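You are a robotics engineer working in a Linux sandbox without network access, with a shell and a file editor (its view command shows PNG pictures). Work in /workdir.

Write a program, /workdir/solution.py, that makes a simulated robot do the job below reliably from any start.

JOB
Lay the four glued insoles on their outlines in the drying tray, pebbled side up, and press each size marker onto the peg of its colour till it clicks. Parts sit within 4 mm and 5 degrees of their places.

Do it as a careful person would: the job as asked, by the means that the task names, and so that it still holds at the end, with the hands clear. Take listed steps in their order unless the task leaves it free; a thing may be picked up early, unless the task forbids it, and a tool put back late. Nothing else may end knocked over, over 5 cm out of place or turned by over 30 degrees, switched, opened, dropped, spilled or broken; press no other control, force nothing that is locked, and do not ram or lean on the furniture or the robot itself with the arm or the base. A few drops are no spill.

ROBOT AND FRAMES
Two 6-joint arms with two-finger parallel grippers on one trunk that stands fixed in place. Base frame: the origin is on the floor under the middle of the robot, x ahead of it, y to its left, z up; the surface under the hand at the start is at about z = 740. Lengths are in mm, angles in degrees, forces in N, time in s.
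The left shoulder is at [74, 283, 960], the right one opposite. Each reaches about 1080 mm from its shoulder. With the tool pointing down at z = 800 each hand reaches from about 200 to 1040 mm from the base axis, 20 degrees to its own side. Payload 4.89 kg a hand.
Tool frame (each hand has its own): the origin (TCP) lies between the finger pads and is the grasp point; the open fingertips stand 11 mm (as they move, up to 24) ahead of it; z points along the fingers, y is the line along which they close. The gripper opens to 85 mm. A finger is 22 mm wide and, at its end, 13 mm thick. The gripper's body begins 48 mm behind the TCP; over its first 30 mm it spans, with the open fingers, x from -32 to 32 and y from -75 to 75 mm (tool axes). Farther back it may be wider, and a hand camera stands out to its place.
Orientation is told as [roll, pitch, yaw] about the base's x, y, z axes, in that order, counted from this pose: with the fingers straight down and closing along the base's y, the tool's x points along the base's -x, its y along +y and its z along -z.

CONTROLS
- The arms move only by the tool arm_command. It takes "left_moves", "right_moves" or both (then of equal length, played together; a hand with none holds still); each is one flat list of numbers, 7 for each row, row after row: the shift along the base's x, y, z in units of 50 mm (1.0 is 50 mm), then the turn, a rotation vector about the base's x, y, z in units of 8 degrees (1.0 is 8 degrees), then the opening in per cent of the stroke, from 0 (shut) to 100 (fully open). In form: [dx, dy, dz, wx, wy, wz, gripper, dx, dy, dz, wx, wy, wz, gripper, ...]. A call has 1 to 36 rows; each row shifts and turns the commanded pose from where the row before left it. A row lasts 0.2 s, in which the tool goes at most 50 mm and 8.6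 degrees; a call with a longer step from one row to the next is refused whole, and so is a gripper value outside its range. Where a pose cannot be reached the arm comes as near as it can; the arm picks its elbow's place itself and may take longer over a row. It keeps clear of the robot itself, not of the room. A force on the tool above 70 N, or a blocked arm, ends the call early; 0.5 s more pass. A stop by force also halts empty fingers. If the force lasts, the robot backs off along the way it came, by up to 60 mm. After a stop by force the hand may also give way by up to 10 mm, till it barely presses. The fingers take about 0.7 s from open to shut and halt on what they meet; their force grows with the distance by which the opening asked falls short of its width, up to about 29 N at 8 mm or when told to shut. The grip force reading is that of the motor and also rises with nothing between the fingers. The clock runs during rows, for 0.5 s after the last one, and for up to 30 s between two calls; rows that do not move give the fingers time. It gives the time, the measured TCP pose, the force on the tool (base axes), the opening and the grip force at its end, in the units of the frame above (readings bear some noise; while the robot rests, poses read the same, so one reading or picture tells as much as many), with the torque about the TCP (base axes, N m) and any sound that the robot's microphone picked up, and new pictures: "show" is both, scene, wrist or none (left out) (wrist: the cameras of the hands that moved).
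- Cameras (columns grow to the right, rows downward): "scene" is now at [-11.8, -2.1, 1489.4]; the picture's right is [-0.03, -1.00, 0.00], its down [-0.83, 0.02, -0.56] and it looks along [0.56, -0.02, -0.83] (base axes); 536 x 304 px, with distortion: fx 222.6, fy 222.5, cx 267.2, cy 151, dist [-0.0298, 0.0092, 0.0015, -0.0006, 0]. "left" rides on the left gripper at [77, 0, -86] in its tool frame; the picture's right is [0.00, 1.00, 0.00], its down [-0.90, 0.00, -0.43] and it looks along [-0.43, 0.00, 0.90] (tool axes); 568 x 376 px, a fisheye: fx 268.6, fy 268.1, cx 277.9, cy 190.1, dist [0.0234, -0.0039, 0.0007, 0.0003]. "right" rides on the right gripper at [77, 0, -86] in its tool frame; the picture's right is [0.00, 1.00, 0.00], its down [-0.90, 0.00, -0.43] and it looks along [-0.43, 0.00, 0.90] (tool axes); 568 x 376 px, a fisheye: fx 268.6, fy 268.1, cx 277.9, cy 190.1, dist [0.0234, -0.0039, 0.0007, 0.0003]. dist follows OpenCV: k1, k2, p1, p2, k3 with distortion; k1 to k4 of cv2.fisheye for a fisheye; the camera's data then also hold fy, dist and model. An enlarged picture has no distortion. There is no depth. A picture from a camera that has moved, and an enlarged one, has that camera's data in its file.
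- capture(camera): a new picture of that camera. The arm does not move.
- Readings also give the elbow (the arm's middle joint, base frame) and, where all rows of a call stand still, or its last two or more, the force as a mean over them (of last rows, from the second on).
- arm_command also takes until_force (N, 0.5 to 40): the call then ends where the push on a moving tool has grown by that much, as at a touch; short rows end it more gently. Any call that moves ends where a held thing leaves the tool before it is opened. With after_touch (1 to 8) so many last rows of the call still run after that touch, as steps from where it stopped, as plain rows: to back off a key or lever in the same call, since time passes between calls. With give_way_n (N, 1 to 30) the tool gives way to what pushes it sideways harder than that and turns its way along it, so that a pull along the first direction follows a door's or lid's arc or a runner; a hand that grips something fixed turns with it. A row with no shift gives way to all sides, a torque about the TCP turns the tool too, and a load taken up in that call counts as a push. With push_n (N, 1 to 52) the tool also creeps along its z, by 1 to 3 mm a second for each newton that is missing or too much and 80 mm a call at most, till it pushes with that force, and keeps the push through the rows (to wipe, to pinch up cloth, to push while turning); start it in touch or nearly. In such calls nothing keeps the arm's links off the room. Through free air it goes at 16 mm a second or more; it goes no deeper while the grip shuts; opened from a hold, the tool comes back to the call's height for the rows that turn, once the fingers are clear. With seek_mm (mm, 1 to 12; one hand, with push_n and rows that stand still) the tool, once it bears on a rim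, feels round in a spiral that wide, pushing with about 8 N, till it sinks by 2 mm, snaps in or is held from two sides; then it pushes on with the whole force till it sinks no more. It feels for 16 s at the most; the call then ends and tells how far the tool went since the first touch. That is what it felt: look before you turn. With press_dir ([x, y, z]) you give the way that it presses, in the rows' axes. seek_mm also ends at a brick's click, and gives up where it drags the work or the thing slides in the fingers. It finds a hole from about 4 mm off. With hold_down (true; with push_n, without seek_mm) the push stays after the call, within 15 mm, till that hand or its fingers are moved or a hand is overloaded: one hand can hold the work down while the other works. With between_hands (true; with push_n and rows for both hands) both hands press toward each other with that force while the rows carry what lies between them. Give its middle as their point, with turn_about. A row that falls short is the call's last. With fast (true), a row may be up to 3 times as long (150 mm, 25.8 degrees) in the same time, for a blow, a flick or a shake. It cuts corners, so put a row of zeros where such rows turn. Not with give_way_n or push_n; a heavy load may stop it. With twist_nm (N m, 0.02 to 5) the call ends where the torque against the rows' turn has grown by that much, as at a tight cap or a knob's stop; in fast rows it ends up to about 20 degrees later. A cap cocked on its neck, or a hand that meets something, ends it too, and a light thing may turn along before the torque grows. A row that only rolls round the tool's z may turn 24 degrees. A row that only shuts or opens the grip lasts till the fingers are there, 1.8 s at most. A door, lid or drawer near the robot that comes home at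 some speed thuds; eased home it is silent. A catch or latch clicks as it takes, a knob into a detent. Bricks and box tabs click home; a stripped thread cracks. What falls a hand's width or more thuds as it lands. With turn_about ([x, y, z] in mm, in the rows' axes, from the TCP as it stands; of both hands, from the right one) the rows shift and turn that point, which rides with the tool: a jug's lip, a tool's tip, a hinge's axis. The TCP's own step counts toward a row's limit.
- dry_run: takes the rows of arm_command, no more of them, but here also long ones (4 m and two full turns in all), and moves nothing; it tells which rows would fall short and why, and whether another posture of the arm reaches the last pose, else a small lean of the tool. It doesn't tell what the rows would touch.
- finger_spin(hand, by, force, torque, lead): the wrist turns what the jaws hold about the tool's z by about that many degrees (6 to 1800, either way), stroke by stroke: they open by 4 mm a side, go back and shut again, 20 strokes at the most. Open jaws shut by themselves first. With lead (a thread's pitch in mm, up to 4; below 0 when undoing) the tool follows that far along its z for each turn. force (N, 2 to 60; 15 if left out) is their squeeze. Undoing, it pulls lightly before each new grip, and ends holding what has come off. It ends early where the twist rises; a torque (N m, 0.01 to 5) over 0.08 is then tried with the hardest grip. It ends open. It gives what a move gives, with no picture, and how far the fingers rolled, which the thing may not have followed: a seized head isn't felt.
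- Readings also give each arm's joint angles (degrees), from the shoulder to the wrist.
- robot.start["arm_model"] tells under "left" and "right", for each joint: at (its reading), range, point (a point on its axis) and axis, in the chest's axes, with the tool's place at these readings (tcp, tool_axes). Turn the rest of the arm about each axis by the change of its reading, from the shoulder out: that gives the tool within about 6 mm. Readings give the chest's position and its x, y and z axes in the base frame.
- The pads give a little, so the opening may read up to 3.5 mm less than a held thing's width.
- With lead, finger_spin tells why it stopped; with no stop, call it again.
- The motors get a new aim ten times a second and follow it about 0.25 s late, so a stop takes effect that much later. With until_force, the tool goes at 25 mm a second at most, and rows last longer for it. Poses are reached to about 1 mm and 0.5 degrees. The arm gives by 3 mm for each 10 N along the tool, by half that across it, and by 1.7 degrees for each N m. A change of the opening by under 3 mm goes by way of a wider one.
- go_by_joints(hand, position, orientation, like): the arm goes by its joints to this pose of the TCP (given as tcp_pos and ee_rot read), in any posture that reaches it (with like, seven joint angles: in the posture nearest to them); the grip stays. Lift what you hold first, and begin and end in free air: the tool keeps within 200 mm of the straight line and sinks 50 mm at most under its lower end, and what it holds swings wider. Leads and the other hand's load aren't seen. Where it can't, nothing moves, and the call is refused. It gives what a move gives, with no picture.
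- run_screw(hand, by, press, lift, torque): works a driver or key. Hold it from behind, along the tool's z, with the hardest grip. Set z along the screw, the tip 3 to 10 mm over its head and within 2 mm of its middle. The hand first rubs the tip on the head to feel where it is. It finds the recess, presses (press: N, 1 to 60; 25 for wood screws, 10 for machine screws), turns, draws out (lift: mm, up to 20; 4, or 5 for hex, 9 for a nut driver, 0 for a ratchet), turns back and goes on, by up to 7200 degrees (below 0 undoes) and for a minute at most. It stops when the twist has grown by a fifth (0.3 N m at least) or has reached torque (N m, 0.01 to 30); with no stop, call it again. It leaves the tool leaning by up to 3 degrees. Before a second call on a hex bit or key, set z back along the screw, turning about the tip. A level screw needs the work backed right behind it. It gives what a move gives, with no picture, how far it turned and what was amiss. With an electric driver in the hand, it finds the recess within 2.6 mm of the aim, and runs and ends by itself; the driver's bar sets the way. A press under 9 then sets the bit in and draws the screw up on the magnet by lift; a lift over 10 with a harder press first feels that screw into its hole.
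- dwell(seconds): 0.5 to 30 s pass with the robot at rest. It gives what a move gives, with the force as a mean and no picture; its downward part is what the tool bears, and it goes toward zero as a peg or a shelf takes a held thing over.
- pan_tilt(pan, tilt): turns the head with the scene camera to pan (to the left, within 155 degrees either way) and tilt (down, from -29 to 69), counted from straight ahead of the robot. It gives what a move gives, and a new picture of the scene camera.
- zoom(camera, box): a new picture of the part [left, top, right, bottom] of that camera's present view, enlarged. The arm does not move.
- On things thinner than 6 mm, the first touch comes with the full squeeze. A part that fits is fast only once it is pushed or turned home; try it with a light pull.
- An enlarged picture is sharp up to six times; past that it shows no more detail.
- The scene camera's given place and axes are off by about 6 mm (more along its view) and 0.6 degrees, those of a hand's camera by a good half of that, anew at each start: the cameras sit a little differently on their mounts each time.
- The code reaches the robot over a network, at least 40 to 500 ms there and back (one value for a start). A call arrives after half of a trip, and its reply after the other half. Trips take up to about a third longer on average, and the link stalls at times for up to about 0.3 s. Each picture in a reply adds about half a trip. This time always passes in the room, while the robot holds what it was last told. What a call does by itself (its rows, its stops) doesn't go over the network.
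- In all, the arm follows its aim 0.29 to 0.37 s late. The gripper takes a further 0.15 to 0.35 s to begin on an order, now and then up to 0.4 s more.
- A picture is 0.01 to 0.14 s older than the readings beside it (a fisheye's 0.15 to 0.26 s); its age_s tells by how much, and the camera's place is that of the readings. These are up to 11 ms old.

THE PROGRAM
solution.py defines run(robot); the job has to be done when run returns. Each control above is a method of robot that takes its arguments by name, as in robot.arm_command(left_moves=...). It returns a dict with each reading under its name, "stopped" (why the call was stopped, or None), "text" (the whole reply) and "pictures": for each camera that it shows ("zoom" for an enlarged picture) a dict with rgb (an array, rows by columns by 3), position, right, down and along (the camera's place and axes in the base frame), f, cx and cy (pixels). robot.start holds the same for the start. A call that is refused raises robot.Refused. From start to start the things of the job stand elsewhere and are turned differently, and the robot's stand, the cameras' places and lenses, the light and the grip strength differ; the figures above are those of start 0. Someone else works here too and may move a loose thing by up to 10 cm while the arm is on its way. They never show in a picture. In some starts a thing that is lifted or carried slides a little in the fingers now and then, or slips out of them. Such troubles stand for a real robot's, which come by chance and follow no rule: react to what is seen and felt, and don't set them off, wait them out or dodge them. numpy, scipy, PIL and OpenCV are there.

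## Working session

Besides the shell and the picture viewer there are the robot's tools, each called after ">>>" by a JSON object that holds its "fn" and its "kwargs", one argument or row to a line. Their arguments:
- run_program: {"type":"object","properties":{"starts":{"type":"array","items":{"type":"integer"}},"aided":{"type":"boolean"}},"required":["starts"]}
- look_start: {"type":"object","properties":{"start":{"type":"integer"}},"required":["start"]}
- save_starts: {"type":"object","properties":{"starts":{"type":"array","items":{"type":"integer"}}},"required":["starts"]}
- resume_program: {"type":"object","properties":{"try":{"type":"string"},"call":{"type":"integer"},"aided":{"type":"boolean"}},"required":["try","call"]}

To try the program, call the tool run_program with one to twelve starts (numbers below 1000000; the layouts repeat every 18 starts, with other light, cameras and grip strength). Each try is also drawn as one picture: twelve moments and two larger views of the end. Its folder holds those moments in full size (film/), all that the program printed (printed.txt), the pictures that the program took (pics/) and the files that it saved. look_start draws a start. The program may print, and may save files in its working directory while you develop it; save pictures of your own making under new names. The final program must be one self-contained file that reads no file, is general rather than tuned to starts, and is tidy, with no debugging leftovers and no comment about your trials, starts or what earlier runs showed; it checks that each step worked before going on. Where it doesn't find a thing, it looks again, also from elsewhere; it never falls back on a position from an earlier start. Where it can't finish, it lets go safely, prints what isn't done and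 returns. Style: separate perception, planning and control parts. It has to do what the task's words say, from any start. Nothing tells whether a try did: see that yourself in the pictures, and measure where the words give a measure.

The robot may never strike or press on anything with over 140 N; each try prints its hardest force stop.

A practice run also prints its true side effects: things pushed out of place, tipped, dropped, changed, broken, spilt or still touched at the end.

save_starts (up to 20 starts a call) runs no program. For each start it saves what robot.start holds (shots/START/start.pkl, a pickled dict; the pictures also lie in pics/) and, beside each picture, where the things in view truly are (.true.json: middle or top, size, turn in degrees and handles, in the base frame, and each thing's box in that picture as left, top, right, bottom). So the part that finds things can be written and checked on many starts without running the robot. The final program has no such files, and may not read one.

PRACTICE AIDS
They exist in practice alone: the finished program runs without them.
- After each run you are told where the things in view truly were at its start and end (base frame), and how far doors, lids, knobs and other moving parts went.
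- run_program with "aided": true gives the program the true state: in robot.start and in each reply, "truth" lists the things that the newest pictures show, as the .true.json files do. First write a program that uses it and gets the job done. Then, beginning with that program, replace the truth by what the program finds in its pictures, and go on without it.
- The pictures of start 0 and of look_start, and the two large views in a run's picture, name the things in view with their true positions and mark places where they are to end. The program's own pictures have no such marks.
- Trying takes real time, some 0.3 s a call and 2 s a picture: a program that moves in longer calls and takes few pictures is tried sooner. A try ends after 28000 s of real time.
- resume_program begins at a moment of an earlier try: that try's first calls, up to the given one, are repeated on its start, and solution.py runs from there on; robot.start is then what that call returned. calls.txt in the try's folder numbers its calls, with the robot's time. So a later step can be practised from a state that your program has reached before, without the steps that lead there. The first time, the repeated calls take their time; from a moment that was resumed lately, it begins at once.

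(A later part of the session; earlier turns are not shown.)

```bash
cd /workdir/runs; for d in 018_start80 018_start83; do echo $d; grep -E "PLAN .*marker|PRINT [a-z]* marker|\] +marker|HEARD|in fingers|search .* marker" $d/log.txt | cut -c1-215; done; echo; for d in 017_* 018_*; do grep -E "PRINT .*left the tool| lying " $d/log.txt | grep -A1 "insole: a move" | grep lying | cut -c1-150 | sed "s/^/$d /"; done
```

```text
018_start80
[4|10] search 4 yellow marker (425.5 197.5 755.0 | 0.0 t0.0)
[4|10] search 4 red marker (387.5 241.5 755.0 | 0.0 t0.0)
[55|124] search 55 yellow marker (423.5 197.5 755.0 | 0.0 t0.0)
[55|124] search 55 red marker (387.5 241.5 755.0 | 0.0 t0.0)
[180|340] PRINT yellow marker: it is not seen from two sides
[184|351] search 184 yellow marker (476.0 153.5 755.0 | 0.0 t0.0)
[184|351] search 184 red marker (388.0 241.5 755.0 | 0.0 t0.0)
[200|383]  marker [193, 196, 200] (466.1 156.3 759.7 | 0.0 t0.0) [0. 0. 1.] 0.17 [(0.91, 1), (0.9, 1), (0.9, 1)] true[466.0, 156.0, 759.0] y168.0 t0 z[748.0, 770.0]
[201|383] PLAN yellow marker right (466.1 156.3 786.7 | y0.0 l0.0,-0.0) -> (398.9 -207.1 790.0 | y-4.3 l-0.0,-0.0) w24.0 o42.0 True
[205|392]  marker again 205 (466.3 156.5 759.6 | 0.0 t0.0) 0.11 true[466.0, 156.0, 759.0] y168.0 t0 z[748.0, 770.0]
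[210|404]  in fingers 210 [ 0.3  0.2  0.3  0.4  0.5  0.6  0.8  0.5  0.3  0.  -0.  -0.3 -0.4 -0.5] (414.1 -82.1 794.4 | -4.2 t0.3) expected (414.1 -82.1 794.4 | -4.2 t0.3) true[414.0, -82.0, 794.0] y164.0 t0 z[783.0,
[215|414] HEARD snap
[237|452]  marker [227, 230, 234, 237] (379.8 245.9 752.2 | -177.2 t89.3) [-1. -0.  0.] 0.33 [(0.27, 1), (-0.38, 0), (0.21, 1), (0.89, 1)] true[380.0, 245.0, 752.0] y92.0 t90 z[736.0, 768.0]
[238|452] PLAN red marker right (376.0 245.7 769.2 | y2.8 l-0.0,0.7) -> (544.0 -44.6 774.9 | y-90.0 l62.0,-0.0) w24.0 o42.0 False
[243|461]  marker again 243 (380.0 246.1 752.0 | -177.2 t89.3) 0.09 true[380.0, 245.0, 752.0] y92.0 t90 z[736.0, 768.0]
[267|521]  marker [260, 263, 267] (546.1 -39.0 759.8 | 0.0 t0.0) [0. 0. 1.] 0.17 [(0.91, 1), (0.91, 1), (0.9, 1)] true[546.0, -39.0, 759.0] y-25.0 t0 z[748.0, 770.0]
[268|521] PLAN red marker right (548.4 -39.0 776.6 | y0.0 l0.0,8.0) -> (386.3 -405.9 779.8 | y-4.3 l0.6,8.0) w24.0 o42.0 True
[272|531]  marker again 272 (546.4 -38.6 759.5 | 0.0 t0.0) 0.18 true[546.0, -39.0, 759.0] y-25.0 t0 z[748.0, 770.0]
[276|542] PRINT red marker: it is not held in the fingers
[281|552] search 281 red marker (436.0 -83.0 755.0 | 0.0 t0.0)
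[297|585]  marker [290, 293, 297] (433.7 -79.9 759.8 | 0.0 t0.0) [0. 0. 1.] 0.21 [(0.91, 1), (0.9, 1), (0.9, 1)] true[434.0, -80.0, 759.0] y-26.0 t0 z[748.0, 770.0]
[298|585] PLAN red marker right (435.6 -78.0 779.6 | y45.0 l-5.7,5.7) -> (387.2 -405.8 782.8 | y-4.3 l0.6,8.0) w24.0 o42.0 True
[302|596]  marker again 302 (433.6 -79.4 759.5 | 0.0 t0.0) 0.15 true[434.0, -80.0, 759.0] y-26.0 t0 z[748.0, 770.0]
[309|611]  in fingers 309 [ 0.7  0.7  0.9  1.1  1.2  1.3  1.5  0.2 -0.1 -0.3 -0.4 -0.7 -0.8 -0.9] (399.1 -303.0 793.7 | -49.5 t0.1) expected (399.1 -303.0 793.7 | -49.5 t0.1) true[398.0, -303.0, 793.0] y-75.0 t0 z[7
[314|621] HEARD snap
018_start83
[4|10] search 4 yellow marker (353.5 390.5 755.0 | 0.0 t0.0)
[4|10] search 4 red marker (337.5 234.5 755.0 | 0.0 t0.0)
[169|331]  marker [155, 158, 162, 165, 169] (355.7 376.2 752.7 | 1.0 t90.8) [-1. -0. -0.] 0.21 [(0.25, 0), (-0.38, 0), (-0.16, 0), (0.3, 0), (-0.57, 0)] true[355.0, 376.0, 752.0] y-89.0 t90 z[738.0, 766.0]
[170|331] PLAN yellow marker left (358.0 376.2 770.6 | y1.0 l-0.3,19.2) -> (516.5 84.0 777.9 | y-0.0 l0.0,20.0) w24.0 o42.0 False
[175|347]  marker again 175 (355.6 376.7 752.8 | 1.0 t90.8) 0.16 true[355.0, 376.0, 752.0] y-89.0 t90 z[738.0, 766.0]
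[200|401]  marker [190, 193, 197, 200] (513.7 88.0 760.0 | -0.9 t90.6) [-1.  0. -0.] 0.21 [(0.38, 1), (-0.01, 0), (-0.31, 0), (0.75, 1)] true[513.0, 88.0, 760.0] y-91.0 t90 z[744.0, 776.0]
[201|401] PLAN yellow marker left (503.0 88.2 778.1 | y-0.9 l-0.5,-30.6) -> (528.2 159.1 778.5 | y0.5 l-0.3,40.0) w24.0 o42.0 False
[205|408]  marker again 205 (513.5 88.2 759.8 | -0.9 t90.6) 0.11 true[513.0, 88.0, 760.0] y-91.0 t90 z[744.0, 776.0]
[227|454]  marker [220, 223, 227] (520.2 158.3 759.5 | 0.0 t0.0) [0. 0. 1.] 0.2 [(0.91, 1), (0.9, 1), (0.9, 1)] true[520.0, 158.0, 759.0] y-149.0 t0 z[748.0, 770.0]
[228|454] PLAN yellow marker left (520.2 158.3 776.5 | y0.0 l0.0,-0.0) -> (390.2 -101.2 780.0 | y0.1 l0.0,-0.0) w24.0 o42.0 True
[232|465]  marker again 232 (520.0 158.7 759.2 | 0.0 t0.0) 0.12 true[520.0, 158.0, 759.0] y-149.0 t0 z[748.0, 770.0]
[237|476]  in fingers 237 [-0.3 -0.4 -0.4 -0.3 -0.3 -0.1  0.2  0.7  0.7  0.6  0.5  0.4  0.2  0.2] (395.8 24.3 793.8 | 0.0 t0.0) expected (395.8 24.3 793.8 | 0.0 t0.0) true[396.0, 25.0, 794.0] y-149.0 t0 z[783.0, 805
[242|487] HEARD snap
[263|536]  marker [256, 259, 263] (342.4 223.1 752.0 | 0.0 t0.0) [0. 0. 1.] 0.27 [(0.91, 1), (0.91, 1), (0.91, 1)] true[342.0, 223.0, 751.0] y-118.0 t0 z[740.0, 762.0]
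[266|547] PLAN red marker right (342.4 223.1 769.0 | y0.0 l0.0,-0.0) -> (390.6 -300.8 780.0 | y-0.0 l-0.0,-0.0) w24.0 o42.0 True
[271|560]  marker again 271 (342.6 223.6 751.6 | 0.0 t0.0) 0.2 true[342.0, 223.0, 751.0] y-118.0 t0 z[740.0, 762.0]
[278|578]  in fingers 278 [-0.4 -0.5 -0.6 -0.5 -0.5 -0.5 -0.3  0.8  0.7  0.7  0.7  0.6  0.5  0.5] (397.2 -197.9 793.1 | 0.0 t0.2) expected (397.2 -197.9 793.1 | 0.0 t0.2) true[397.0, -198.0, 793.0] y-117.0 t0 z[782.
[284|590] HEARD snap

017_start4 [132|286]  lying large right insole (428.8 300.6 760.0 | -88.5 t0.0) 0.95 true[429.0, 301.0, 764.0] y-89.0 t0 z[760.0, 769.0]
017_start61 [102|195]  lying large left insole (536.3 131.5 760.0 | -87.9 t0.0) 0.95 true[536.0, 132.0, 764.0] y-88.0 t0 z[760.0, 769.0]
017_start61 [152|290]  lying large right insole (531.4 185.3 760.0 | -87.4 t0.0) 0.97 true[531.0, 186.0, 764.0] y-87.0 t0 z[760.0, 769.0]
017_start63 [48|104]  lying small right insole (629.0 -70.5 760.0 | -90.8 t0.0) 0.99 true[629.0, -71.0, 764.0] y-91.0 t0 z[760.0, 769.0]
018_start74 [51|117]  lying small right insole (577.3 -142.5 761.8 | -88.9 t11.1) 0.91 true[578.0, -142.0, 766.0] y-89.0 t11 z[747.0, 785.0]
018_start74 [75|165]  lying small right insole (592.1 -223.3 761.7 | -82.4 t17.3) 0.97 true[592.0, -222.0, 767.0] y-82.0 t18 z[748.0, 785.0]
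018_start80 [64|141]  lying small right insole (563.7 -36.2 760.0 | -91.3 t0.0) 0.98 true[564.0, -36.0, 764.0] y-92.0 t0 z[760.0, 769.0]
018_start82 [48|111]  lying small right insole (563.5 -72.5 760.0 | -89.3 t0.0) 0.95 true[564.0, -73.0, 764.0] y-89.0 t0 z[760.0, 769.0]
018_start82 [71|158]  lying small right insole (547.1 -142.2 761.7 | -88.0 t13.1) 0.78 true[547.0, -141.0, 766.0] y-88.0 t15 z[743.0, 789.0]
018_start82 [175|354]  lying large right insole (543.5 56.5 760.0 | -87.5 t0.0) 0.96 true[544.0, 57.0, 764.0] y-87.0 t0 z[760.0, 769.0]
018_start86 [51|116]  lying small right insole (539.4 -364.4 746.5 | 158.9 t1.6) 0.97 true[540.0, -365.0, 750.0] y159.0 t0 z[746.0, 755.0]
018_start86 [76|172]  lying small right insole (534.9 -493.4 766.0 | 103.8 t16.6) 0.95 true[535.0, -495.0, 771.0] y103.0 t17 z[751.0, 790.0]
018_start86 [125|260]  lying small left insole (526.2 85.2 760.0 | -91.1 t0.0) 1.0 true[527.0, 85.0, 764.0] y-91.0 t0 z[760.0, 769.0]
```

```bash
cd /workdir/dev; cat build.sh; ./build.sh; wc -l ../solution.py; python -m pyflakes ../solution.py; awk 'length>120{print FILENAME": "FNR": "length}' ../solution.py
```

```text
#!/bin/bash
cd /workdir/dev
python3 - "$@" <<'P'
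import sys
parts=[open(f).read().strip('\n') for f in ('p0_head.py','p1_perception.py','p2_planning.py','p3_control.py')]
src='\n\n\n'.join(parts)+'\n'
open('sol.py','w').write(src)
open('../solution.py','w').write(src+''.join('\n\n'+open(f).read() for f in sys.argv[1:]))
P
python3 -m pyflakes sol.py 2>/dev/null; python3 -c "import sol"
1924 ../solution.py
../solution.py: 698: 125
../solution.py: 963: 122
../solution.py: 1333: 123
../solution.py: 1524: 129
python3.13: No module named pyflakes
```

```bash
cd /workdir; sed -n 1,420p solution.py
```

```text
"""Lay four glued insoles on their outlines in the drying tray, then click the size markers onto their pegs.

The order is the leaflet's: small insoles, large insoles, markers. Lengths are in mm, angles in degrees,
and poses are 4x4 frames in the robot's base axes.
"""
import heapq
from collections import Counter
from copy import copy
from dataclasses import dataclass, field, replace
from functools import lru_cache
from itertools import chain, count, islice, product

import cv2
import numpy as np
from scipy import ndimage
from scipy.interpolate import CubicSpline
from scipy.optimize import least_squares
from scipy.spatial.transform import Rotation


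class Setback(Exception):
    """A step did not work; the hand has to get clear, and the step may be tried again."""


# ======================================================================================================
# Geometry
# ======================================================================================================

X, Y, Z = np.eye(3)
inverse = np.linalg.inv
norm = np.linalg.norm


def unit(vector):
    return vector / norm(vector, axis=-1, keepdims=True)


def wrapped(degrees):
    return (degrees + 180) % 360 - 180


def frame(position=(0, 0, 0), turn=(0, 0, 0)):
    """A pose from a position and a rotation vector."""
    pose = np.eye(4)
    pose[:3, :3] = Rotation.from_rotvec(np.radians(turn)).as_matrix()
    pose[:3, 3] = position
    return pose


def frame_of_axes(position, x, y, z):
    pose = frame(position)
    pose[:3, :3] = Rotation.from_matrix(np.column_stack([x, y, z])).as_matrix()
    return pose


def origin(pose):
    return pose[:3, 3]


def shifted(pose, offset):
    return frame(offset) @ pose


def at_height(pose, z):
    return shifted(pose, (z - pose[2, 3]) * Z)


def mapped(pose, points):
    return np.asarray(points, float) @ pose[:3, :3].T + origin(pose)


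def lifted(points, z=0.0):
    """Points of a plane as points in space."""
    points = np.asarray(points, float)
    return np.concatenate([points, np.zeros(points.shape[:-1] + (1,)) + np.asarray(z)[..., None]], -1)


def heading(pose):
    return np.degrees(np.arctan2(pose[1, 0], pose[0, 0]))


def tilt(pose):
    return np.degrees(np.arccos(np.clip(pose[2, 2], -1, 1)))


def turn_between(start, end):
    return Rotation.from_matrix(end[:3, :3] @ start[:3, :3].T).as_rotvec(degrees=True)


def blended(start, end, share):
    """The pose a share of the way from one pose to another."""
    turned = frame(turn=share * turn_between(start, end)) @ start
    return shifted(turned, origin(start) + share * (origin(end) - origin(start)) - origin(turned))


def is_near(first, second, distance, angle):
    return norm(origin(first) - origin(second)) <= distance and norm(turn_between(first, second)) <= angle


def rectangle(half_x, half_y, centre=(0, 0)):
    return np.array([[-1, -1], [1, -1], [1, 1], [-1, 1]]) * (half_x, half_y) + np.asarray(centre, float)


def circle(radius, centre=(0, 0), corners=48):
    angles = np.linspace(0, 2 * np.pi, corners, endpoint=False)
    return radius * np.column_stack([np.cos(angles), np.sin(angles)]) + centre


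def grid(*axes):
    return np.stack(np.meshgrid(*axes, indexing="ij"), -1)


def box_surface(low, high, step):
    """Points on the faces of a box."""
    points = grid(*[np.linspace(a, b, int(np.ceil(abs(b - a) / step)) + 1) for a, b in zip(low, high)])
    return points[(np.isclose(points, low) | np.isclose(points, high)).any(-1)]


def fill(canvas, cells, value):
    """Paint a polygon given in the canvas's own (row, column) indices."""
    cv2.fillPoly(canvas, [np.round(cells[:, ::-1] * 16).astype(np.int32)], value, shift=4)


# ======================================================================================================
# Shapes of the parts and of the hand
# ======================================================================================================

NOMINAL_TABLE_Z = 740.0

# Insole frame: the middle of its underside, y toward the toe. The knots outline the large left one.
INSOLE_KNOTS = [
    (2.6, -120.1), (12.2, -116.7), (20.1, -109.6), (24.9, -100.4), (27.7, -90.1), (27.9, -71.4),
    (26.2, -50.7), (24.0, -30.0), (24.7, -9.4), (28.7, 11.1), (36.0, 30.6), (40.8, 50.6),
    (41.1, 71.2), (38.5, 89.7), (34.6, 99.6), (29.7, 108.8), (21.8, 115.8), (12.5, 119.9),
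    (2.4, 119.6), (-7.0, 115.8), (-15.7, 110.0), (-22.9, 102.1), (-28.9, 93.2), (-35.2, 79.9),
    (-40.4, 60.0), (-41.4, 39.4), (-40.0, 18.9), (-37.0, -1.6), (-34.5, -22.4), (-32.6, -43.2),
    (-31.5, -64.0), (-30.2, -84.8), (-28.0, -96.8), (-23.7, -106.5), (-16.9, -114.6), (-7.7, -119.4)]
INSOLE_PINS = [(-27.6, 103.6), (37.6, 103.6), (-45.9, 38.5), (42.9, 38.5), (-27.1, -110.0), (24.9, -110.0)]
INSOLE_EDGE_HEIGHT = 7.2
INSOLE_HEIGHT = 9.0

# Tray frame: the middle of its floor, x from the yellow pair to the red pair, y toward the toes.
TRAY_HALF = (205.0, 145.0)
TRAY_FLOOR = 6.0
TRAY_RIM_TOP = 11.0
TRAY_RAIL_TOP = 7.0
TRAY_RAILS = (-78.0, 52.0)
TRAY_PIN_TOP = 21.0
TRAY_DOT_PITCH = 12.0
PEGS = {"yellow": (-104.1, -125.0), "red": (95.5, -125.0)}
PEG_DISC_RADIUS = 15.0
PEG_SEAT = 6.0
PEG_TOP = 20.0
MARKER_LANE = -119.0

# Board frame: the middle of its upper face. It looks the same from both ends, so its rails and dowels
# are listed for both.
BOARD_HALF = (205.0, 145.0)
BOARD_THICKNESS = 8.0
BOARD_RAILS = (-75.0, -55.0, 55.0, 75.0)
BOARD_DOWELS = list(product((-103.0, 103.0), (-125.0, 125.0)))
BOARD_RAIL_TOP = 12.0

# Marker frame: its middle, z toward the numbered end.
MARKER_RADIUS = 12.0
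MARKER_HALF_HEIGHT = 11.0
MARKER_RIMS = np.vstack([lifted(circle(radius), z) for radius, z in ((12, -11), (12, 9.8), (10.9, 11))])


@dataclass(frozen=True)
class Insole:
    name: str
    colour: str
    scale: float
    mirror: int
    place: tuple

    @lru_cache
    def contour(self, corners=144):
        """Points round the edge and their outward normals."""
        knots = np.array(INSOLE_KNOTS + INSOLE_KNOTS[:1])
        spline = CubicSpline(np.linspace(0, 1, len(knots)), knots, bc_type="periodic")
        steps = np.arange(corners) / corners
        flip = np.array([self.mirror, 1])
        return spline(steps) * self.scale * flip, unit(spline(steps, 1)[:, ::-1] * (1, -1)) * flip

    def outline(self, margin=0.0):
        points, normals = self.contour()
        return points + margin * normals

    def pins(self):
        return np.array(INSOLE_PINS) * self.scale * (self.mirror, 1) + self.place

    def seat(self, tray):
        """Its pose when it lies on the rails over its outline."""
        return tray @ frame((*self.place, TRAY_RAIL_TOP))

    def body(self):
        return np.vstack([lifted(self.outline(), z) for z in (0, INSOLE_HEIGHT)])


INSOLES = (
    Insole("small right insole", "yellow", 0.868, -1, (-58.8, -3.0)),
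    Insole("small left insole", "yellow", 0.868, 1, (-149.2, -3.0)),
    Insole("large left insole", "red", 1.0, 1, (44.9, 13.0)),
    Insole("large right insole", "red", 1.0, -1, (146.1, 13.0)))


@dataclass(frozen=True)
class Marker:
    name: str
    colour: str

    def seat(self, tray):
        """Its pose when it is clicked on to its peg."""
        return tray @ frame((*PEGS[self.colour], PEG_SEAT + MARKER_HALF_HEIGHT))

    def body(self):
        return MARKER_RIMS


MARKERS = (Marker("yellow marker", "yellow"), Marker("red marker", "red"))


STROKE = 85.0
FINGER_HALF_WIDTH = 11.0
FINGER_THICKNESS = 13.0
FINGERS_DOWN = frame(turn=180 * Y)
HAND_BODY = np.vstack([
    box_surface((-20, -75, -48), (20, 75, -14), 10),
    box_surface((-40, -75, -150), (40, 75, -48), 15),
    box_surface((50, -35, -120), (105, 35, -68), 15),
    box_surface((-65, -65, -300), (65, 65, -150), 25)])


def tip_reach(opening):
    """How far the fingertips stand ahead of the TCP."""
    return float(np.interp(opening, (0, 24, 40, 52, 62, 72, 85), (23.9, 24.0, 22.5, 20.6, 18.5, 15.5, 10.9)))


def finger_points(opening, step=3.0):
    tip = tip_reach(opening)
    points = box_surface((-FINGER_HALF_WIDTH, opening / 2, tip - 38),
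                         (FINGER_HALF_WIDTH, opening / 2 + FINGER_THICKNESS, tip), step)
    return [points, points * (1, -1, 1)]


def gripper_blocks(opening):
    """Convex pieces that cover what a hand camera sees of its own gripper."""
    knuckle = box_surface((-13, opening / 2 - 2, -50), (13, opening / 2 + 30, tip_reach(opening) - 39), 10)
    link = box_surface((-16, 34, -70), (16, 72, -36), 10)
    palm = box_surface((-30, -45, -75), (30, 45, -63), 10)
    return finger_points(opening, 8) + [part * (1, side, 1) for part in (knuckle, link) for side in (1, -1)] + [palm]


# ======================================================================================================
# Perception
# ======================================================================================================

# Surface colours as log(red / green) and log(blue / green), counted from the grey of the tray's floor.
COLOURS = {"grey": (0.0, 0.0), "blue": (-0.20, 0.13), "green": (-0.16, -0.11), "wood": (0.18, -0.25),
           "yellow": (0.18, -0.80), "red": (0.62, -0.08)}
LABEL = {name: index for index, name in enumerate(COLOURS)}
UNSEEN = len(COLOURS)
NEUTRAL_CAST, COOL_CAST, WARM_CAST = np.array([(0.03, -0.08), (-0.05, 0.03), (0.11, -0.19)])


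@dataclass
class CameraFix:
    """What has been learnt of a camera: how it sits on its mount, and its colour cast."""
    mount: np.ndarray = field(default_factory=frame)
    cast: np.ndarray = field(default_factory=NEUTRAL_CAST.copy)
    calibrated: bool = False


class View:
    """A picture with its camera's geometry."""

    def __init__(self, picture, fix):
        self.picture = picture
        self.rgb = np.asarray(picture["rgb"], np.float32)
        self.cast = fix.cast
        self.stated = frame_of_axes(picture["position"], picture["right"], picture["down"], picture["along"])
        self.pose = self.stated @ fix.mount
        self.clear = np.ones(self.rgb.shape[:2], np.uint8)
        if picture.get("model") == "fisheye":
            rows, columns = np.indices(self.clear.shape)
            self.clear[np.hypot(columns - picture["cx"], rows - picture["cy"]) > 1.1 * picture["f"]] = 0

    def project(self, points, camera=None):
        """The pixels (column, row) at which points appear."""
        camera = self.pose if camera is None else camera
        local = (np.asarray(points, float) - origin(camera)) @ camera[:3, :3]
        picture, model = self.picture, self.picture.get("model")
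        if model == "fisheye":
            k = picture["dist"]
            off_axis = np.hypot(local[..., 0], local[..., 1]) + 1e-9
            angle = np.arctan2(off_axis, local[..., 2])
            spread = angle * np.polyval([k[3], k[2], k[1], k[0], 1], angle ** 2) / off_axis
            x, y = local[..., 0] * spread, local[..., 1] * spread
        else:
            depth = np.maximum(local[..., 2], 1.0)
            x, y = local[..., 0] / depth, local[..., 1] / depth
            if model == "radial":
                k1, k2, p1, p2, k3 = picture["dist"]
                r2 = x * x + y * y
                spread = np.polyval([k3, k2, k1, 1], r2)
                x, y = (x * spread + 2 * p1 * x * y + p2 * (r2 + 2 * x * x),
                        y * spread + p1 * (r2 + 2 * y * y) + 2 * p2 * x * y)
        return np.stack([picture["f"] * x + picture["cx"], picture.get("fy", picture["f"]) * y + picture["cy"]], -1)

    def pixel_size(self, point):
        return norm(point - origin(self.pose), axis=-1) / self.picture["f"]

    def cells(self, points):
        return np.clip(self.project(points), -5000, 5000).astype(np.float32)[:, ::-1]

    def hide(self, points):
        """Leave out of all later searches whatever a convex body covers."""
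        fill(self.clear, cv2.convexHull(self.cells(points).copy())[:, 0], 0)

    def sample(self, points):
        """The colours at a two-dimensional array of points, and which of them are in sight."""
        pixels = np.clip(self.project(points), -1e4, 1e4).astype(np.float32)
        rgb = cv2.remap(self.rgb, pixels, None, cv2.INTER_LINEAR, borderMode=cv2.BORDER_REPLICATE)
        return rgb, cv2.remap(self.clear, pixels, None, cv2.INTER_NEAREST) > 0

    def chroma(self, rgb):
        logs = np.log(rgb + 8)
        return logs[..., [0, 2]] - logs[..., [1]] - self.cast

    def classify(self, rgb, seen=True):
        chroma = self.chroma(rgb)
        labels = np.argmin([np.square(chroma - colour).sum(-1) for colour in COLOURS.values()], axis=0)
        return np.where(seen & (rgb.max(-1) > 30), labels, UNSEEN)

    def labels(self, points):
        return self.classify(*self.sample(points))

    def box_round(self, points):
        """The part of this view, as [left, top, right, bottom], that holds the points."""
        pixels = self.project(points).reshape(-1, 2)
        size = np.array(self.clear.shape[::-1])
        low = np.clip(pixels.min(0), 0, size - 40)
        return [int(value) for value in (*low, *np.clip(pixels.max(0), low + 40, size))]


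def lightness(rgb):
    return np.log(rgb.mean(-1) + 8)


def refined(guess, misfit, slack, noise):
    """The pose near a guess with the least misfit; slack tells how far each of its six values may stray."""
    def pose_of(values):
        return guess @ frame(values[:3] * slack[:3], values[3:] * slack[3:])

    def residuals(values):
        errors = misfit(pose_of(values)) / noise
        return np.concatenate([np.sign(errors) * np.sqrt(4 * np.log1p(errors ** 2 / 4)), values])

    slack = np.asarray(slack, float)
    return pose_of(least_squares(residuals, np.full(6, 1e-3), method="lm", x_scale=1.0, max_nfev=200, ftol=1e-5).x)


# ---- Flat colour patterns ----------------------------------------------------------------------------

@dataclass
class Region:
    """Polygons at a height over a pattern's plane, and the colours expected in them."""
    polygons: list
    colours: list
    height: float = 0.0

    def votes(self, labels):
        """For or against, cell by cell. Blue counts for nothing where it is not expected: an insole may lie there."""
        return np.float32([1 if name in self.colours else -(name != "blue") for name in COLOURS] + [0])[labels]


def region_masks(pattern, yaw, cell, half):
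    """The cells of a pattern's regions; later ones lie on top."""
    canvas = np.full((2 * half + 1,) * 2, -1, np.int16)
    for index, region in enumerate(pattern):
        for polygon in region.polygons:
            fill(canvas, mapped(frame(turn=yaw * Z), lifted(polygon))[:, :2] / cell + half, index)
    return [np.float32(canvas == index) for index in range(len(pattern))]


def framed_sheet(half_size, colour, border):
    others = [name for name in COLOURS if name not in (colour, "blue")]
    return [Region([rectangle(*np.add(half_size, border))], others), Region([rectangle(*half_size)], [colour])]


def tray_pattern(laid):
    pattern = framed_sheet(TRAY_HALF, "grey", 16)
    for colour, peg in PEGS.items():
        outlines = [insole.outline(1) + insole.place for insole in INSOLES if insole.colour == colour]
        pattern.append(Region([circle(PEG_DISC_RADIUS, peg)] + outlines, [colour]))
    if laid:
        tops = [insole.outline(1) + insole.place for insole in laid]
        pattern.append(Region(tops, ["blue"], TRAY_RAIL_TOP + INSOLE_EDGE_HEIGHT / 2))
    return pattern


BOARD_PATTERN = framed_sheet(BOARD_HALF, "wood", 20)


@dataclass
class Match:
    pose: np.ndarray
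    agreement: float
    in_sight: float


def level_grid(centre, span, border, cell):
    """The cells within span (x, y) to either side of a centre, and their points with a border of more cells."""
    steps = np.ceil(np.broadcast_to(span, 2) / cell).astype(int)
    return steps, lifted(grid(*[np.arange(-n - border, n + border + 1) * cell for n in steps])) + centre


def best_peaks(scores, yaws, apart):
```

```bash
cd /workdir; sed -n 420,900p solution.py
```

```text
def best_peaks(scores, yaws, apart):
    """The peaks (yaw, row, column) of a stack of scores, the highest first, each at a place of its own."""
    while True:
        turn, row, column = np.unravel_index(np.argmax(scores), scores.shape)
        yield yaws[turn], row, column
        alike = np.abs(wrapped(yaws - yaws[turn])) < 15
        scores[alike, max(row - apart, 0):row + apart + 1, max(column - apart, 0):column + apart + 1] = -np.inf


def match_pattern(view, pattern, centre, span, yaws, cell):
    """The best level pose for a pattern within span of a centre."""
    half = int(norm(pattern[0].polygons[0], axis=1).max() / cell) + 1
    steps, points = level_grid(centre, span, half, cell)
    labels = {height: view.labels(points + height * Z) for height in {region.height for region in pattern}}
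    votes = [region.votes(labels[region.height]) for region in pattern]
    scores = np.array([sum(cv2.matchTemplate(vote, mask, cv2.TM_CCORR)
                           for vote, mask in zip(votes, region_masks(pattern, yaw, cell, half))) for yaw in yaws])
    turn, row, column = np.unravel_index(np.argmax(scores), scores.shape)
    window = np.s_[row:row + 2 * half + 1, column:column + 2 * half + 1]
    seen = np.concatenate([vote[window][mask > 0] != 0
                           for vote, mask in zip(votes, region_masks(pattern, yaws[turn], cell, half))])
    pose = frame(centre + lifted(((row, column) - steps) * cell), yaws[turn] * Z)
    return Match(pose, scores.max() / max(seen.sum(), 1), seen.mean())


def match_near(view, pattern, guess):
    """A pattern's pose, where it is known to within a finger's width."""
    rough = match_pattern(view, pattern, origin(guess), 21, heading(guess) + np.arange(-4, 4.1, 2), 3.0).pose
    return match_pattern(view, pattern, origin(rough), 4.5, heading(rough) + np.arange(-1.5, 1.6, 0.5), 1.5)


def match_round(view, pattern, guess):
    """A pattern's pose, where someone may have pushed it aside."""
    yaws = heading(guess) + np.arange(-48, 49, 4)
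    return match_near(view, pattern, match_pattern(view, pattern, origin(guess), 130, yaws, 6.0).pose)


def match_anywhere(view, pattern, centre, span):
    return match_near(view, pattern, match_pattern(view, pattern, centre, span, np.arange(0, 360, 4), 6.0).pose)


# ---- Tray and board ----------------------------------------------------------------------------------

@lru_cache
def tray_dots():
    """The dots of the tray's floor that stand well clear of everything else."""
    dots = grid(np.arange(-16, 17), np.arange(-11, 12)).reshape(-1, 2) * TRAY_DOT_PITCH
    keep_off = [insole.outline(5) + insole.place for insole in INSOLES]
    keep_off += [circle(PEG_DISC_RADIUS + 4, peg) for peg in PEGS.values()]
    keep_off += [circle(8, pin) for insole in INSOLES for pin in insole.pins()]
    keep_off += [rectangle(TRAY_HALF[0], 7, (0, y)) for y in TRAY_RAILS]
    return np.array([dot for dot in dots
                     if all(cv2.pointPolygonTest(np.float32(area), tuple(dot), False) < 0 for area in keep_off)])


def spot_dots(view, tray):
    """Pair the floor's dots with the dark spots seen next to where they should be: (dots, pixels)."""
    corner = -np.array(TRAY_HALF)
    rgb, seen = view.sample(mapped(tray, lifted(grid(*[np.arange(-half, half + 1) for half in TRAY_HALF]))))
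    light = lightness(rgb)
    darkness = ndimage.gaussian_filter(light, 3.2) - ndimage.gaussian_filter(light, 1.3)
    smooth = cv2.GaussianBlur(rgb, (0, 0), 1.5)
    on_floor = ndimage.binary_erosion(seen & (norm(view.chroma(smooth), axis=-1) < 0.2), iterations=3)
    dots, spots = [], []
    for dot in tray_dots():
        low = (dot - corner).astype(int) - 5
        window = darkness[low[0]:low[0] + 11, low[1]:low[1] + 11]
        peak = np.array(np.unravel_index(np.argmax(window), window.shape))
        row, column = low + peak
        if peak.min() == 0 or peak.max() == 10 or window.max() < 0.03 or not on_floor[row, column]:
            continue
        d = darkness[row - 1:row + 2, column - 1:column + 2]
        cross = (d[2, 2] + d[0, 0] - d[2, 0] - d[0, 2]) / 4
        bend = np.array([[d[2, 1] + d[0, 1] - 2 * d[1, 1], cross], [cross, d[1, 2] + d[1, 0] - 2 * d[1, 1]]])
        sharpest, flattest = np.linalg.eigvalsh(bend)
        if flattest < 0.4 * sharpest:
            dots.append(dot)
            spots.append(corner + (row, column) - np.linalg.solve(bend, [d[2, 1] - d[0, 1], d[1, 2] - d[1, 0]]) / 2)
    return lifted(np.reshape(dots, (-1, 2))), view.project(mapped(tray, lifted(np.reshape(spots, (-1, 2)))))


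@dataclass
class TraySighting:
    view: View
    dots: np.ndarray
    pixels: np.ndarray

    def misfit(self, tray, camera=None):
        return (self.view.project(mapped(tray, self.dots), camera) - self.pixels).ravel()

    def level_pose(self, guess):
        return refined(guess, self.misfit, (50, 50, 0, 0, 0, 10), 0.3)


def sight_dots(view, rough):
    """Lock on to the floor's dots, from the middle of those in sight outward: (apparent pose, sighting), or None."""
    pose = rough
    for radius in (80, 160, 500, 500):
        dots, pixels = spot_dots(view, pose)
        if len(dots) < 25:
            return None
        distance = norm(dots - np.median(dots, axis=0), axis=1)
        inner = distance <= max(radius, np.sort(distance)[20])
        pose = refined(pose, TraySighting(view, dots[inner], pixels[inner]).misfit, (5, 5, 4, 0.5, 0.5, 1), 0.4)
    errors = norm(TraySighting(view, dots, pixels).misfit(pose).reshape(-1, 2), axis=1)
    good = errors < 0.7
    return (pose, TraySighting(view, dots[good], pixels[good])) if good.sum() >= max(25, 0.6 * len(dots)) else None


def agreement(view, pattern, pose):
    return match_pattern(view, pattern, origin(pose), 0, [heading(pose)], 2.5).agreement


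def lock_on_tray(view, pattern, rough, last):
    """The tray's exact pose and its sighting, or None. The dots fix it but for whole steps, which the colours tell."""
    starts = [rough @ frame(lifted(step) * TRAY_DOT_PITCH) for step in product((0, 0.5), repeat=2)]
    pose, sighting = next(filter(None, (sight_dots(view, start) for start in starts)), (None, None))
    steps = lifted(list(product((0, -1, 1), repeat=2))) * TRAY_DOT_PITCH
    for _ in range(3 if sighting else 0):
        level = sighting.level_pose(frame((*origin(pose)[:2], rough[2, 3]), heading(pose) * Z))
        scores = [agreement(view, pattern, pose @ frame(step)) for step in steps]
        lead = -0.02 if is_near(level, last, 3.5, 1) else 0.03
        if scores[0] > max(max(scores[1:]) + lead, 0.45):
            return level, sighting
        step = steps[np.argmax(scores)]
        pose, sighting = pose @ frame(step), replace(sighting, dots=sighting.dots - step)
    return None


def find_tray(view, laid, last):
    """Look for the tray where it was, then near there, then all round; gives its pose and sighting, or None."""
    pattern = tray_pattern(laid)
    for search in (None, match_near, match_round):
        rough = search(view, pattern, last).pose if search else last
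        found = lock_on_tray(view, pattern, rough, last) if agreement(view, pattern, rough) > 0.42 else None
        if found:
            return found
    return None


def find_board(view, last):
    for search in (match_near, match_round):
        match = search(view, BOARD_PATTERN, last)
        if match.agreement > 0.75 and match.in_sight > 0.35:
            return match.pose
    return None


def floor_cast(view, tray):
    """A camera's colour cast, read off the tray's grey floor."""
    rgb, seen = view.sample(mapped(tray, lifted(tray_dots()))[None])
    chroma = view.chroma(rgb[seen & (rgb.max(-1) > 45)])
    grey = np.zeros(2)
    for radius in (0.28, 0.18):
        near = chroma[norm(chroma - grey, axis=1) < radius]
        grey = np.median(near, axis=0) if len(near) > 15 else grey
    return view.cast + grey


def find_tray_and_board(view, laid, centre, span):
    """Rough poses of both anywhere in a view, which takes on the colour cast of the tray's floor; or None."""
    for view.cast in (view.cast, COOL_CAST, WARM_CAST):
        tray = match_anywhere(view, tray_pattern(laid), centre + TRAY_FLOOR * Z, span)
        if tray.agreement > 0.45:
            view.cast = floor_cast(view, tray.pose)
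            board = match_anywhere(view, BOARD_PATTERN, centre + BOARD_THICKNESS * Z, span)
            if board.agreement > 0.5:
                return tray.pose, board.pose
    return None


def solve_mount(sightings, tray):
    """How a hand camera sits on its mount, from sightings of the resting tray: (mount, tray, misfit)."""
    def poses(values):
        return frame(values[:3], values[3:6]), tray @ frame(values[6:9], values[9] * Z)

    def residuals(values):
        mount, pose = poses(values)
        return [s.misfit(pose, s.view.stated @ mount) for s in sightings]

    slack = np.array([10, 10, 10, 1, 1, 1, 100, 100, 0.001, 100])
    values = least_squares(lambda v: np.concatenate(residuals(v) + [v / slack]),
                           np.zeros(10), loss="soft_l1", f_scale=0.5).x
    return *poses(values), max(np.median(np.abs(errors)) for errors in residuals(values))


# ---- Insoles -----------------------------------------------------------------------------------------

@dataclass
class InsoleFit:
    pose: np.ndarray
    support: float


def blueness(view, rgb):
    chroma = view.chroma(rgb)
    return np.clip(chroma[..., 1] - chroma[..., 0], -0.3, 0.36)


def edge_offsets(view, points, normals, reach, on_blue):
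    """Where the edge lies along each normal: (offsets, whether it was found, whether it is in sight).

    The edge is where blue ends; or, on blue, where a light rim gives way to the shade on another insole.
    """
    step = 0.25
    offsets = np.arange(-reach - 2, reach + 2 + step / 2, step)
    rgb, seen = view.sample(points[:, None] + normals[:, None] * offsets[:, None])
    blue = ndimage.gaussian_filter1d(blueness(view, rgb), 2, axis=1)
    profile = ndimage.gaussian_filter(lightness(rgb), (1.2, 2), mode=("wrap", "nearest")) if on_blue else blue
    fall, drop = -np.gradient(profile, axis=1)[:, 7:-7], profile[:, :-14] - profile[:, 14:]
    usable = seen[:, :-14] & seen[:, 7:-7] & seen[:, 14:]
    is_edge = (blue[:, :-14] > 0.17) & ((blue[:, 14:] >= 0.2) == on_blue) & (drop > 0.13)
    strength = np.where(usable & is_edge, fall, 0)
    best = np.argmax(strength * np.exp(-0.5 * (offsets[7:-7] / reach) ** 2), axis=1)
    weights = np.maximum(fall, 0) * (np.abs(np.arange(fall.shape[1]) - best[:, None]) <= 4) + 1e-9
    found = strength[np.arange(len(best)), best] > 0.005
    return weights @ offsets[7:-7] / weights.sum(1), found, usable[:, usable.shape[1] // 2]


def edge_misfit(view, insole, pose, reach):
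    """Find the insole's edge near a pose: (how far another pose misses each edge point, the points in sight)."""
    contour, outward = insole.contour()
    normals = lifted(outward) @ pose[:3, :3].T
    side_in_sight = ((mapped(inverse(pose), origin(view.pose))[:2] - contour) * outward).sum(1) > 0
    outer = lifted(contour, np.where(side_in_sight, 0.0, INSOLE_EDGE_HEIGHT))
    rim = lifted(contour, INSOLE_EDGE_HEIGHT)
    outer_offsets, on_outer, in_sight = edge_offsets(view, mapped(pose, outer), normals, reach, False)
    rim_offsets, on_rim, _ = edge_offsets(view, mapped(pose, rim), normals, reach, True)
    found, local = on_outer | on_rim, np.where(on_outer[:, None], outer, rim)
    points = mapped(pose, local)
    pixels = view.project(points + normals * np.where(on_outer, outer_offsets, rim_offsets)[:, None])[found]
    along = view.project(points + np.cross(pose[:3, 2], normals)) - view.project(points)
    across = (unit(along[:, ::-1] * (1, -1)) * (view.pixel_size(points) * np.where(on_outer, 1, 0.6))[:, None])[found]
    return (lambda other: ((view.project(mapped(other, local[found])) - pixels) * across).sum(1)), in_sight.sum()


def fit_insole(views, insole, guess, slack, reaches=(8, 4, 2.5, 2)):
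    """Fit the insole's edge to one or more views. Support is the share of its visible edge that fits."""
    pose = guess
    for reach in reaches:
        misfits, visible = zip(*[edge_misfit(view, insole, pose, reach) for view in views])
        pose = refined(guess, lambda p: np.concatenate([misfit(p) for misfit in misfits]), slack, max(reach / 4, 0.5))
    support = min((np.abs(misfit(pose)) < 0.9).sum() / max(total, 50) for misfit, total in zip(misfits, visible))
    return InsoleFit(pose, min(support, 1.0))


LYING_SLACK = (15, 15, 6, 3, 5, 8)
FLAT_SLACK = (5, 5, 0, 0, 0, 4)
PINCHED_SLACK = (1.5, 3, 0, 0, 0, 2)
SLIPPED_SLACK = (1.5, 8, 4, 8, 1.5, 4)


def lying_insole(views, insole, guess, levels):
    """An insole's pose from views from two sides; one that lies level at a known height is put there."""
    free = fit_insole(views, insole, guess, LYING_SLACK)
    level = min(levels, key=lambda z: abs(z - free.pose[2, 3]))
    if tilt(free.pose) > 4 or abs(level - free.pose[2, 3]) > 2.5:
        return free
    flat = fit_insole(views, insole, frame((*origin(free.pose)[:2], level), heading(free.pose) * Z), FLAT_SLACK, (3, 2))
    return flat if flat.support > free.support - 0.15 else free


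def held_insole(view, insole, expected):
    """The pose of an insole in the fingers, where it may have slid."""
    firm = fit_insole([view], insole, expected, PINCHED_SLACK)
    if firm.support > 0.93 and is_near(firm.pose, expected, 1.5, 1):
        return firm
    slipped = fit_insole([view], insole, expected, SLIPPED_SLACK, (12, 8, 4, 2.5, 2))
    return slipped if slipped.support > firm.support - 0.02 else firm


def insole_candidates(view, insole, centre, span, wanted):
    """Level poses within span of a centre at which the insole's outline best follows the edges in a view."""
    cell, yaws = 3.0, np.arange(0, 360, 4)
    half = int(norm(insole.outline(), axis=1).max() / cell) + 2
    steps, points = level_grid(centre, span, half, cell)
    rgb, seen = view.sample(points)
    blue = np.clip((blueness(view, rgb) - 0.08) / 0.15, 0, 1)
    slopes = [[ndimage.gaussian_filter(image, 0.9, order) for order in ((1, 0), (0, 1))] for image in (blue, lightness(rgb))]
    inward = np.array(slopes[0]) + 2 * np.array(slopes[1]) * ndimage.minimum_filter(blue, 3)
    inward = np.float32(inward / np.maximum(norm(inward, axis=0), 0.12) * ndimage.minimum_filter(seen, 3))

    def score(yaw):
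        contour, outward = [mapped(frame(turn=yaw * Z), lifted(part))[:, :2] for part in insole.contour(288)]
        templates = np.zeros((2, 2 * half + 1, 2 * half + 1), np.float32)
        templates[(slice(None), *np.round(contour / cell + half).astype(int).T)] = -outward.T
        return sum(cv2.matchTemplate(image, template, cv2.TM_CCORR) for image, template in zip(inward, templates))

    peaks = best_peaks(np.array([score(yaw) for yaw in yaws]), yaws, int(12 / cell))
    return [frame(centre + lifted((np.array(index) - steps) * cell), yaw * Z) for yaw, *index in islice(peaks, wanted)]


def find_insole(view, insole, centre, span, table_z):
    """Search an area for one insole by its size and handedness; gives the best fit, or None."""
    fits = [fit_insole([view], insole, shifted(pose, -INSOLE_EDGE_HEIGHT * Z), LYING_SLACK)
            for pose in insole_candidates(view, insole, np.array([*centre[:2], table_z + 29]), span, 4)]
    fits = [fit for fit in fits if -6 < fit.pose[2, 3] - table_z < 37 and tilt(fit.pose) < 25]
    return max(fits, key=lambda fit: fit.support, default=None)


def is_seated(insole, pose, tray):
    relative = inverse(insole.seat(tray)) @ pose
    highest = mapped(relative, lifted(insole.outline()))[:, 2].max()
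    return norm(relative[:2, 3]) < 3 and abs(heading(relative)) < 3 and highest < 4


# ---- Markers -----------------------------------------------------------------------------------------

def without_prints(view, colour, tray, laid):
    """A view that leaves out the tray's own patches of a colour, but not the insoles laid over them."""
    patches = [circle(PEG_DISC_RADIUS + 1.5, PEGS[colour])]
    patches += [insole.outline(2.5) + insole.place for insole in INSOLES if insole.colour == colour]
    plain = np.ones_like(view.clear)
    for patch in patches:
        fill(plain, view.cells(mapped(tray, lifted(patch))), 0)
    for insole in laid:
        fill(plain, view.cells(mapped(insole.seat(tray), lifted(insole.outline(-3), INSOLE_EDGE_HEIGHT))), 1)
    view = copy(view)
    view.clear = view.clear * plain
    return view


def marker_spots(view, colour, centre, span):
    """Marker-sized patches of a colour within span of a centre, the likeliest first."""
    cell = 2.0
    points = lifted(grid(*[np.arange(-half - 40, half + 41, cell) for half in np.broadcast_to(span, 2)])) + centre
    patch = np.float32(view.labels(points) == LABEL[colour])
    radius = norm(grid(*[np.arange(-17, 18) * cell] * 2), axis=-1)
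    core, ring = [cv2.filter2D(patch, -1, np.float32(mask / mask.sum()))
                  for mask in (radius <= 14, (radius >= 26) & (radius <= 34))]
    score = ndimage.gaussian_filter(core - 1.5 * ring, 1)
    peaks = (score == ndimage.maximum_filter(score, 11)) & (score > 0.3)
    return list(points[peaks][np.argsort(-score[peaks])])


SILHOUETTE_WAYS = circle(1, corners=32)
CLEAR_OF_FINGERS = np.abs(SILHOUETTE_WAYS[:, 1]) > 0.8
TUMBLED_SLACK = (40, 40, 40, 60, 60, 0)


class MarkerSighting:
    """A marker's silhouette in an enlarged picture, as its extent in many directions."""

    def __init__(self, view, colour, near):
        self.view = view
        self.scale = view.pixel_size(near)
        labels = view.classify(cv2.GaussianBlur(view.rgb, (0, 0), 1.2), view.clear > 0)
        solid = cv2.morphologyEx(np.uint8(labels == LABEL[colour]), cv2.MORPH_CLOSE, self._disc(1.0))
        solid = np.uint8(ndimage.binary_fill_holes(solid))
        # The marker's own glow tints the edges next to it, so thin spurs are cut off.
        solid &= cv2.dilate(cv2.morphologyEx(solid, cv2.MORPH_OPEN, self._disc(3.0)), self._disc(0.8))
        total, pieces, stats, middles = cv2.connectedComponentsWithStats(solid)
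        sized = [i for i in range(1, total) if 180 < stats[i, cv2.CC_STAT_AREA] * self.scale ** 2 < 4000]
        self.found = bool(sized)
        if self.found:
            piece = min(sized, key=lambda i: norm(middles[i] - view.project(near)))
            hull = cv2.convexHull(np.argwhere(pieces == piece)[:, ::-1].astype(np.float32))[:, 0]
            self.extent = (hull @ SILHOUETTE_WAYS.T).max(0)

    def _disc(self, radius):
        return cv2.getStructuringElement(cv2.MORPH_ELLIPSE, (2 * int(radius / self.scale) + 1,) * 2)

    def misfit(self, pose, shape=MARKER_RIMS):
        return ((self.view.project(mapped(pose, shape)) @ SILHOUETTE_WAYS.T).max(0) - self.extent) * self.scale

    def error(self, pose):
        """How badly a pose fits. Shade may take a side off the silhouette, but little can be added to it."""
        misfit = self.misfit(pose)
        return max(np.median(np.abs(misfit)), -np.percentile(misfit, 20))

    def facing(self, pose):
        """How squarely the camera sees the pose's upper end (above zero) or its lower end (below)."""
        return unit(origin(self.view.pose) - origin(pose)) @ pose[:3, 2]

    def shows_number(self, pose):
        """Whether the end in sight bears widely spread ink, rather than the small round socket."""
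        cell = 0.25
        face = grid(*[np.arange(-10, 10.1, cell)] * 2)
        rgb, _ = self.view.sample(mapped(pose, lifted(face, np.sign(self.facing(pose)) * MARKER_HALF_HEIGHT)))
        chroma, radius = self.view.chroma(cv2.GaussianBlur(rgb, (0, 0), 1)), norm(face, axis=-1)
        body = np.median(chroma[(radius > 8) & (radius < 10)], axis=0)
        ink = face[(chroma @ body < 0.5 * body @ body) & (radius < 9)]
        return len(ink) * cell ** 2 > 30 and np.median(norm(ink - np.median(ink, axis=0), axis=1)) > 4


def marker_misfit(sightings, pose):
    return np.concatenate([sighting.misfit(pose) for sighting in sightings])


def fit_marker(sightings, guess, slack):
    """A marker's pose near a guess, and its mean error."""
    pose = refined(guess, lambda p: marker_misfit(sightings, p), slack, 0.4)
    return pose, np.mean([sighting.error(pose) for sighting in sightings])


def marker_axis(sightings, near):
    """A marker's pose from views from several sides, however it lies, but with either end up."""
    centred = origin(refined(frame(near), lambda p: marker_misfit(sightings, p), (40, 40, 40, 0, 0, 0), 5.0))
    leans = [(0, 0, 0)] + [angle * way for angle in (45, 90) for way in lifted(circle(1, corners=6))]
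    fits = [fit_marker(sightings, frame(centred, lean), TUMBLED_SLACK)[0] for lean in leans]
    return min(fits, key=lambda pose: np.log1p(np.square(marker_misfit(sightings, pose) / 0.8)).sum())


def end_on(sightings, pose):
    """The sightings that see an end of the marker well enough to read it."""
    return [sighting for sighting in sightings if abs(sighting.facing(pose)) > 0.55]


def resolve_marker(sightings, pose):
    """A marker's pose with z toward its number and y level, and its error."""
    if sum(each.facing(pose) * (1 if each.shows_number(pose) else -1) for each in end_on(sightings, pose)) < 0:
        pose = pose @ frame(turn=180 * X)
    pose, error = fit_marker(sightings, pose, TUMBLED_SLACK)
    for flip in (0, 180):
        if abs(tilt(pose) - flip) < 7:
            return fit_marker(sightings, frame(origin(pose), flip * Y), (5, 5, 5, 0, 0, 0))
    level = unit(np.cross(Z, pose[:3, 2]))
    return frame_of_axes(origin(pose), np.cross(level, pose[:3, 2]), level, pose[:3, 2]), error


def resting_marker(sighting, pose):
    """A marker's pose from one view, if it still rests about where and as it did; else None."""
    if not sighting.found:
        return None
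    offset = shifted(pose, -origin(pose))
    pose = refined(frame(origin(pose)), lambda p: sighting.misfit(p @ offset), (3, 3, 0.3, 0, 0, 0), 0.4) @ offset
    return pose if sighting.error(pose) < 1.5 else None


def held_marker(sighting, tool, held):
    """A marker's pose in the tool's frame, where it may have slid between the pads; None if it has slid far."""
    middle, offset = tool @ frame(origin(held)), shifted(held, -origin(held))

    def misfit(pose):
        return sighting.misfit(pose @ offset)[CLEAR_OF_FINGERS]

    overhang = -misfit(middle).min() if sighting.found else 0
    if overhang < 1.2:
        return held
    if overhang > 5:
        return None
    return inverse(tool) @ refined(middle, misfit, (3, 0, 3, 0, 5, 0), 0.4) @ offset


def shows_mounted(view, marker, tray):
    """Whether an enlarged picture shows a marker down on the disc round its peg."""
    seat = marker.seat(tray)
    shape = np.vstack([MARKER_RIMS, lifted(circle(PEG_DISC_RADIUS), -PEG_SEAT - MARKER_HALF_HEIGHT)])
    sighting = MarkerSighting(view, marker.colour, origin(seat))
    return sighting.found and np.percentile(np.abs(sighting.misfit(seat, shape)), 80) < 1.8


# ======================================================================================================
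# Planning
# ======================================================================================================

def prism_round(points, top):
    return lifted(cv2.convexHull(np.float32(points[:, :2]))[:, 0], top)


@dataclass
class Workplace:
    """Where everything was last seen, which parts are in their places, and where the fingers found no hold."""
    table_z: float = NOMINAL_TABLE_Z
    tray: np.ndarray = None
    board: np.ndarray = None
    loose: dict = field(default_factory=dict)
    done: set = field(default_factory=set)
    clicked: set = field(default_factory=set)
    shunned: list = field(default_factory=list)

    def pose_of(self, part):
        return part.seat(self.tray) if part in self.done else self.loose.get(part)

    def laid(self):
        return [insole for insole in INSOLES if insole in self.done]

    def board_spots(self):
        """Free points between the board's rails, from where a marker cannot roll off the table; nearest first."""
        spots = [spot for spot in mapped(self.board, np.outer(range(-150, 151, 75), X))
                 if all(norm(spot - origin(pose)) > 45 for pose in self.loose.values())]
```

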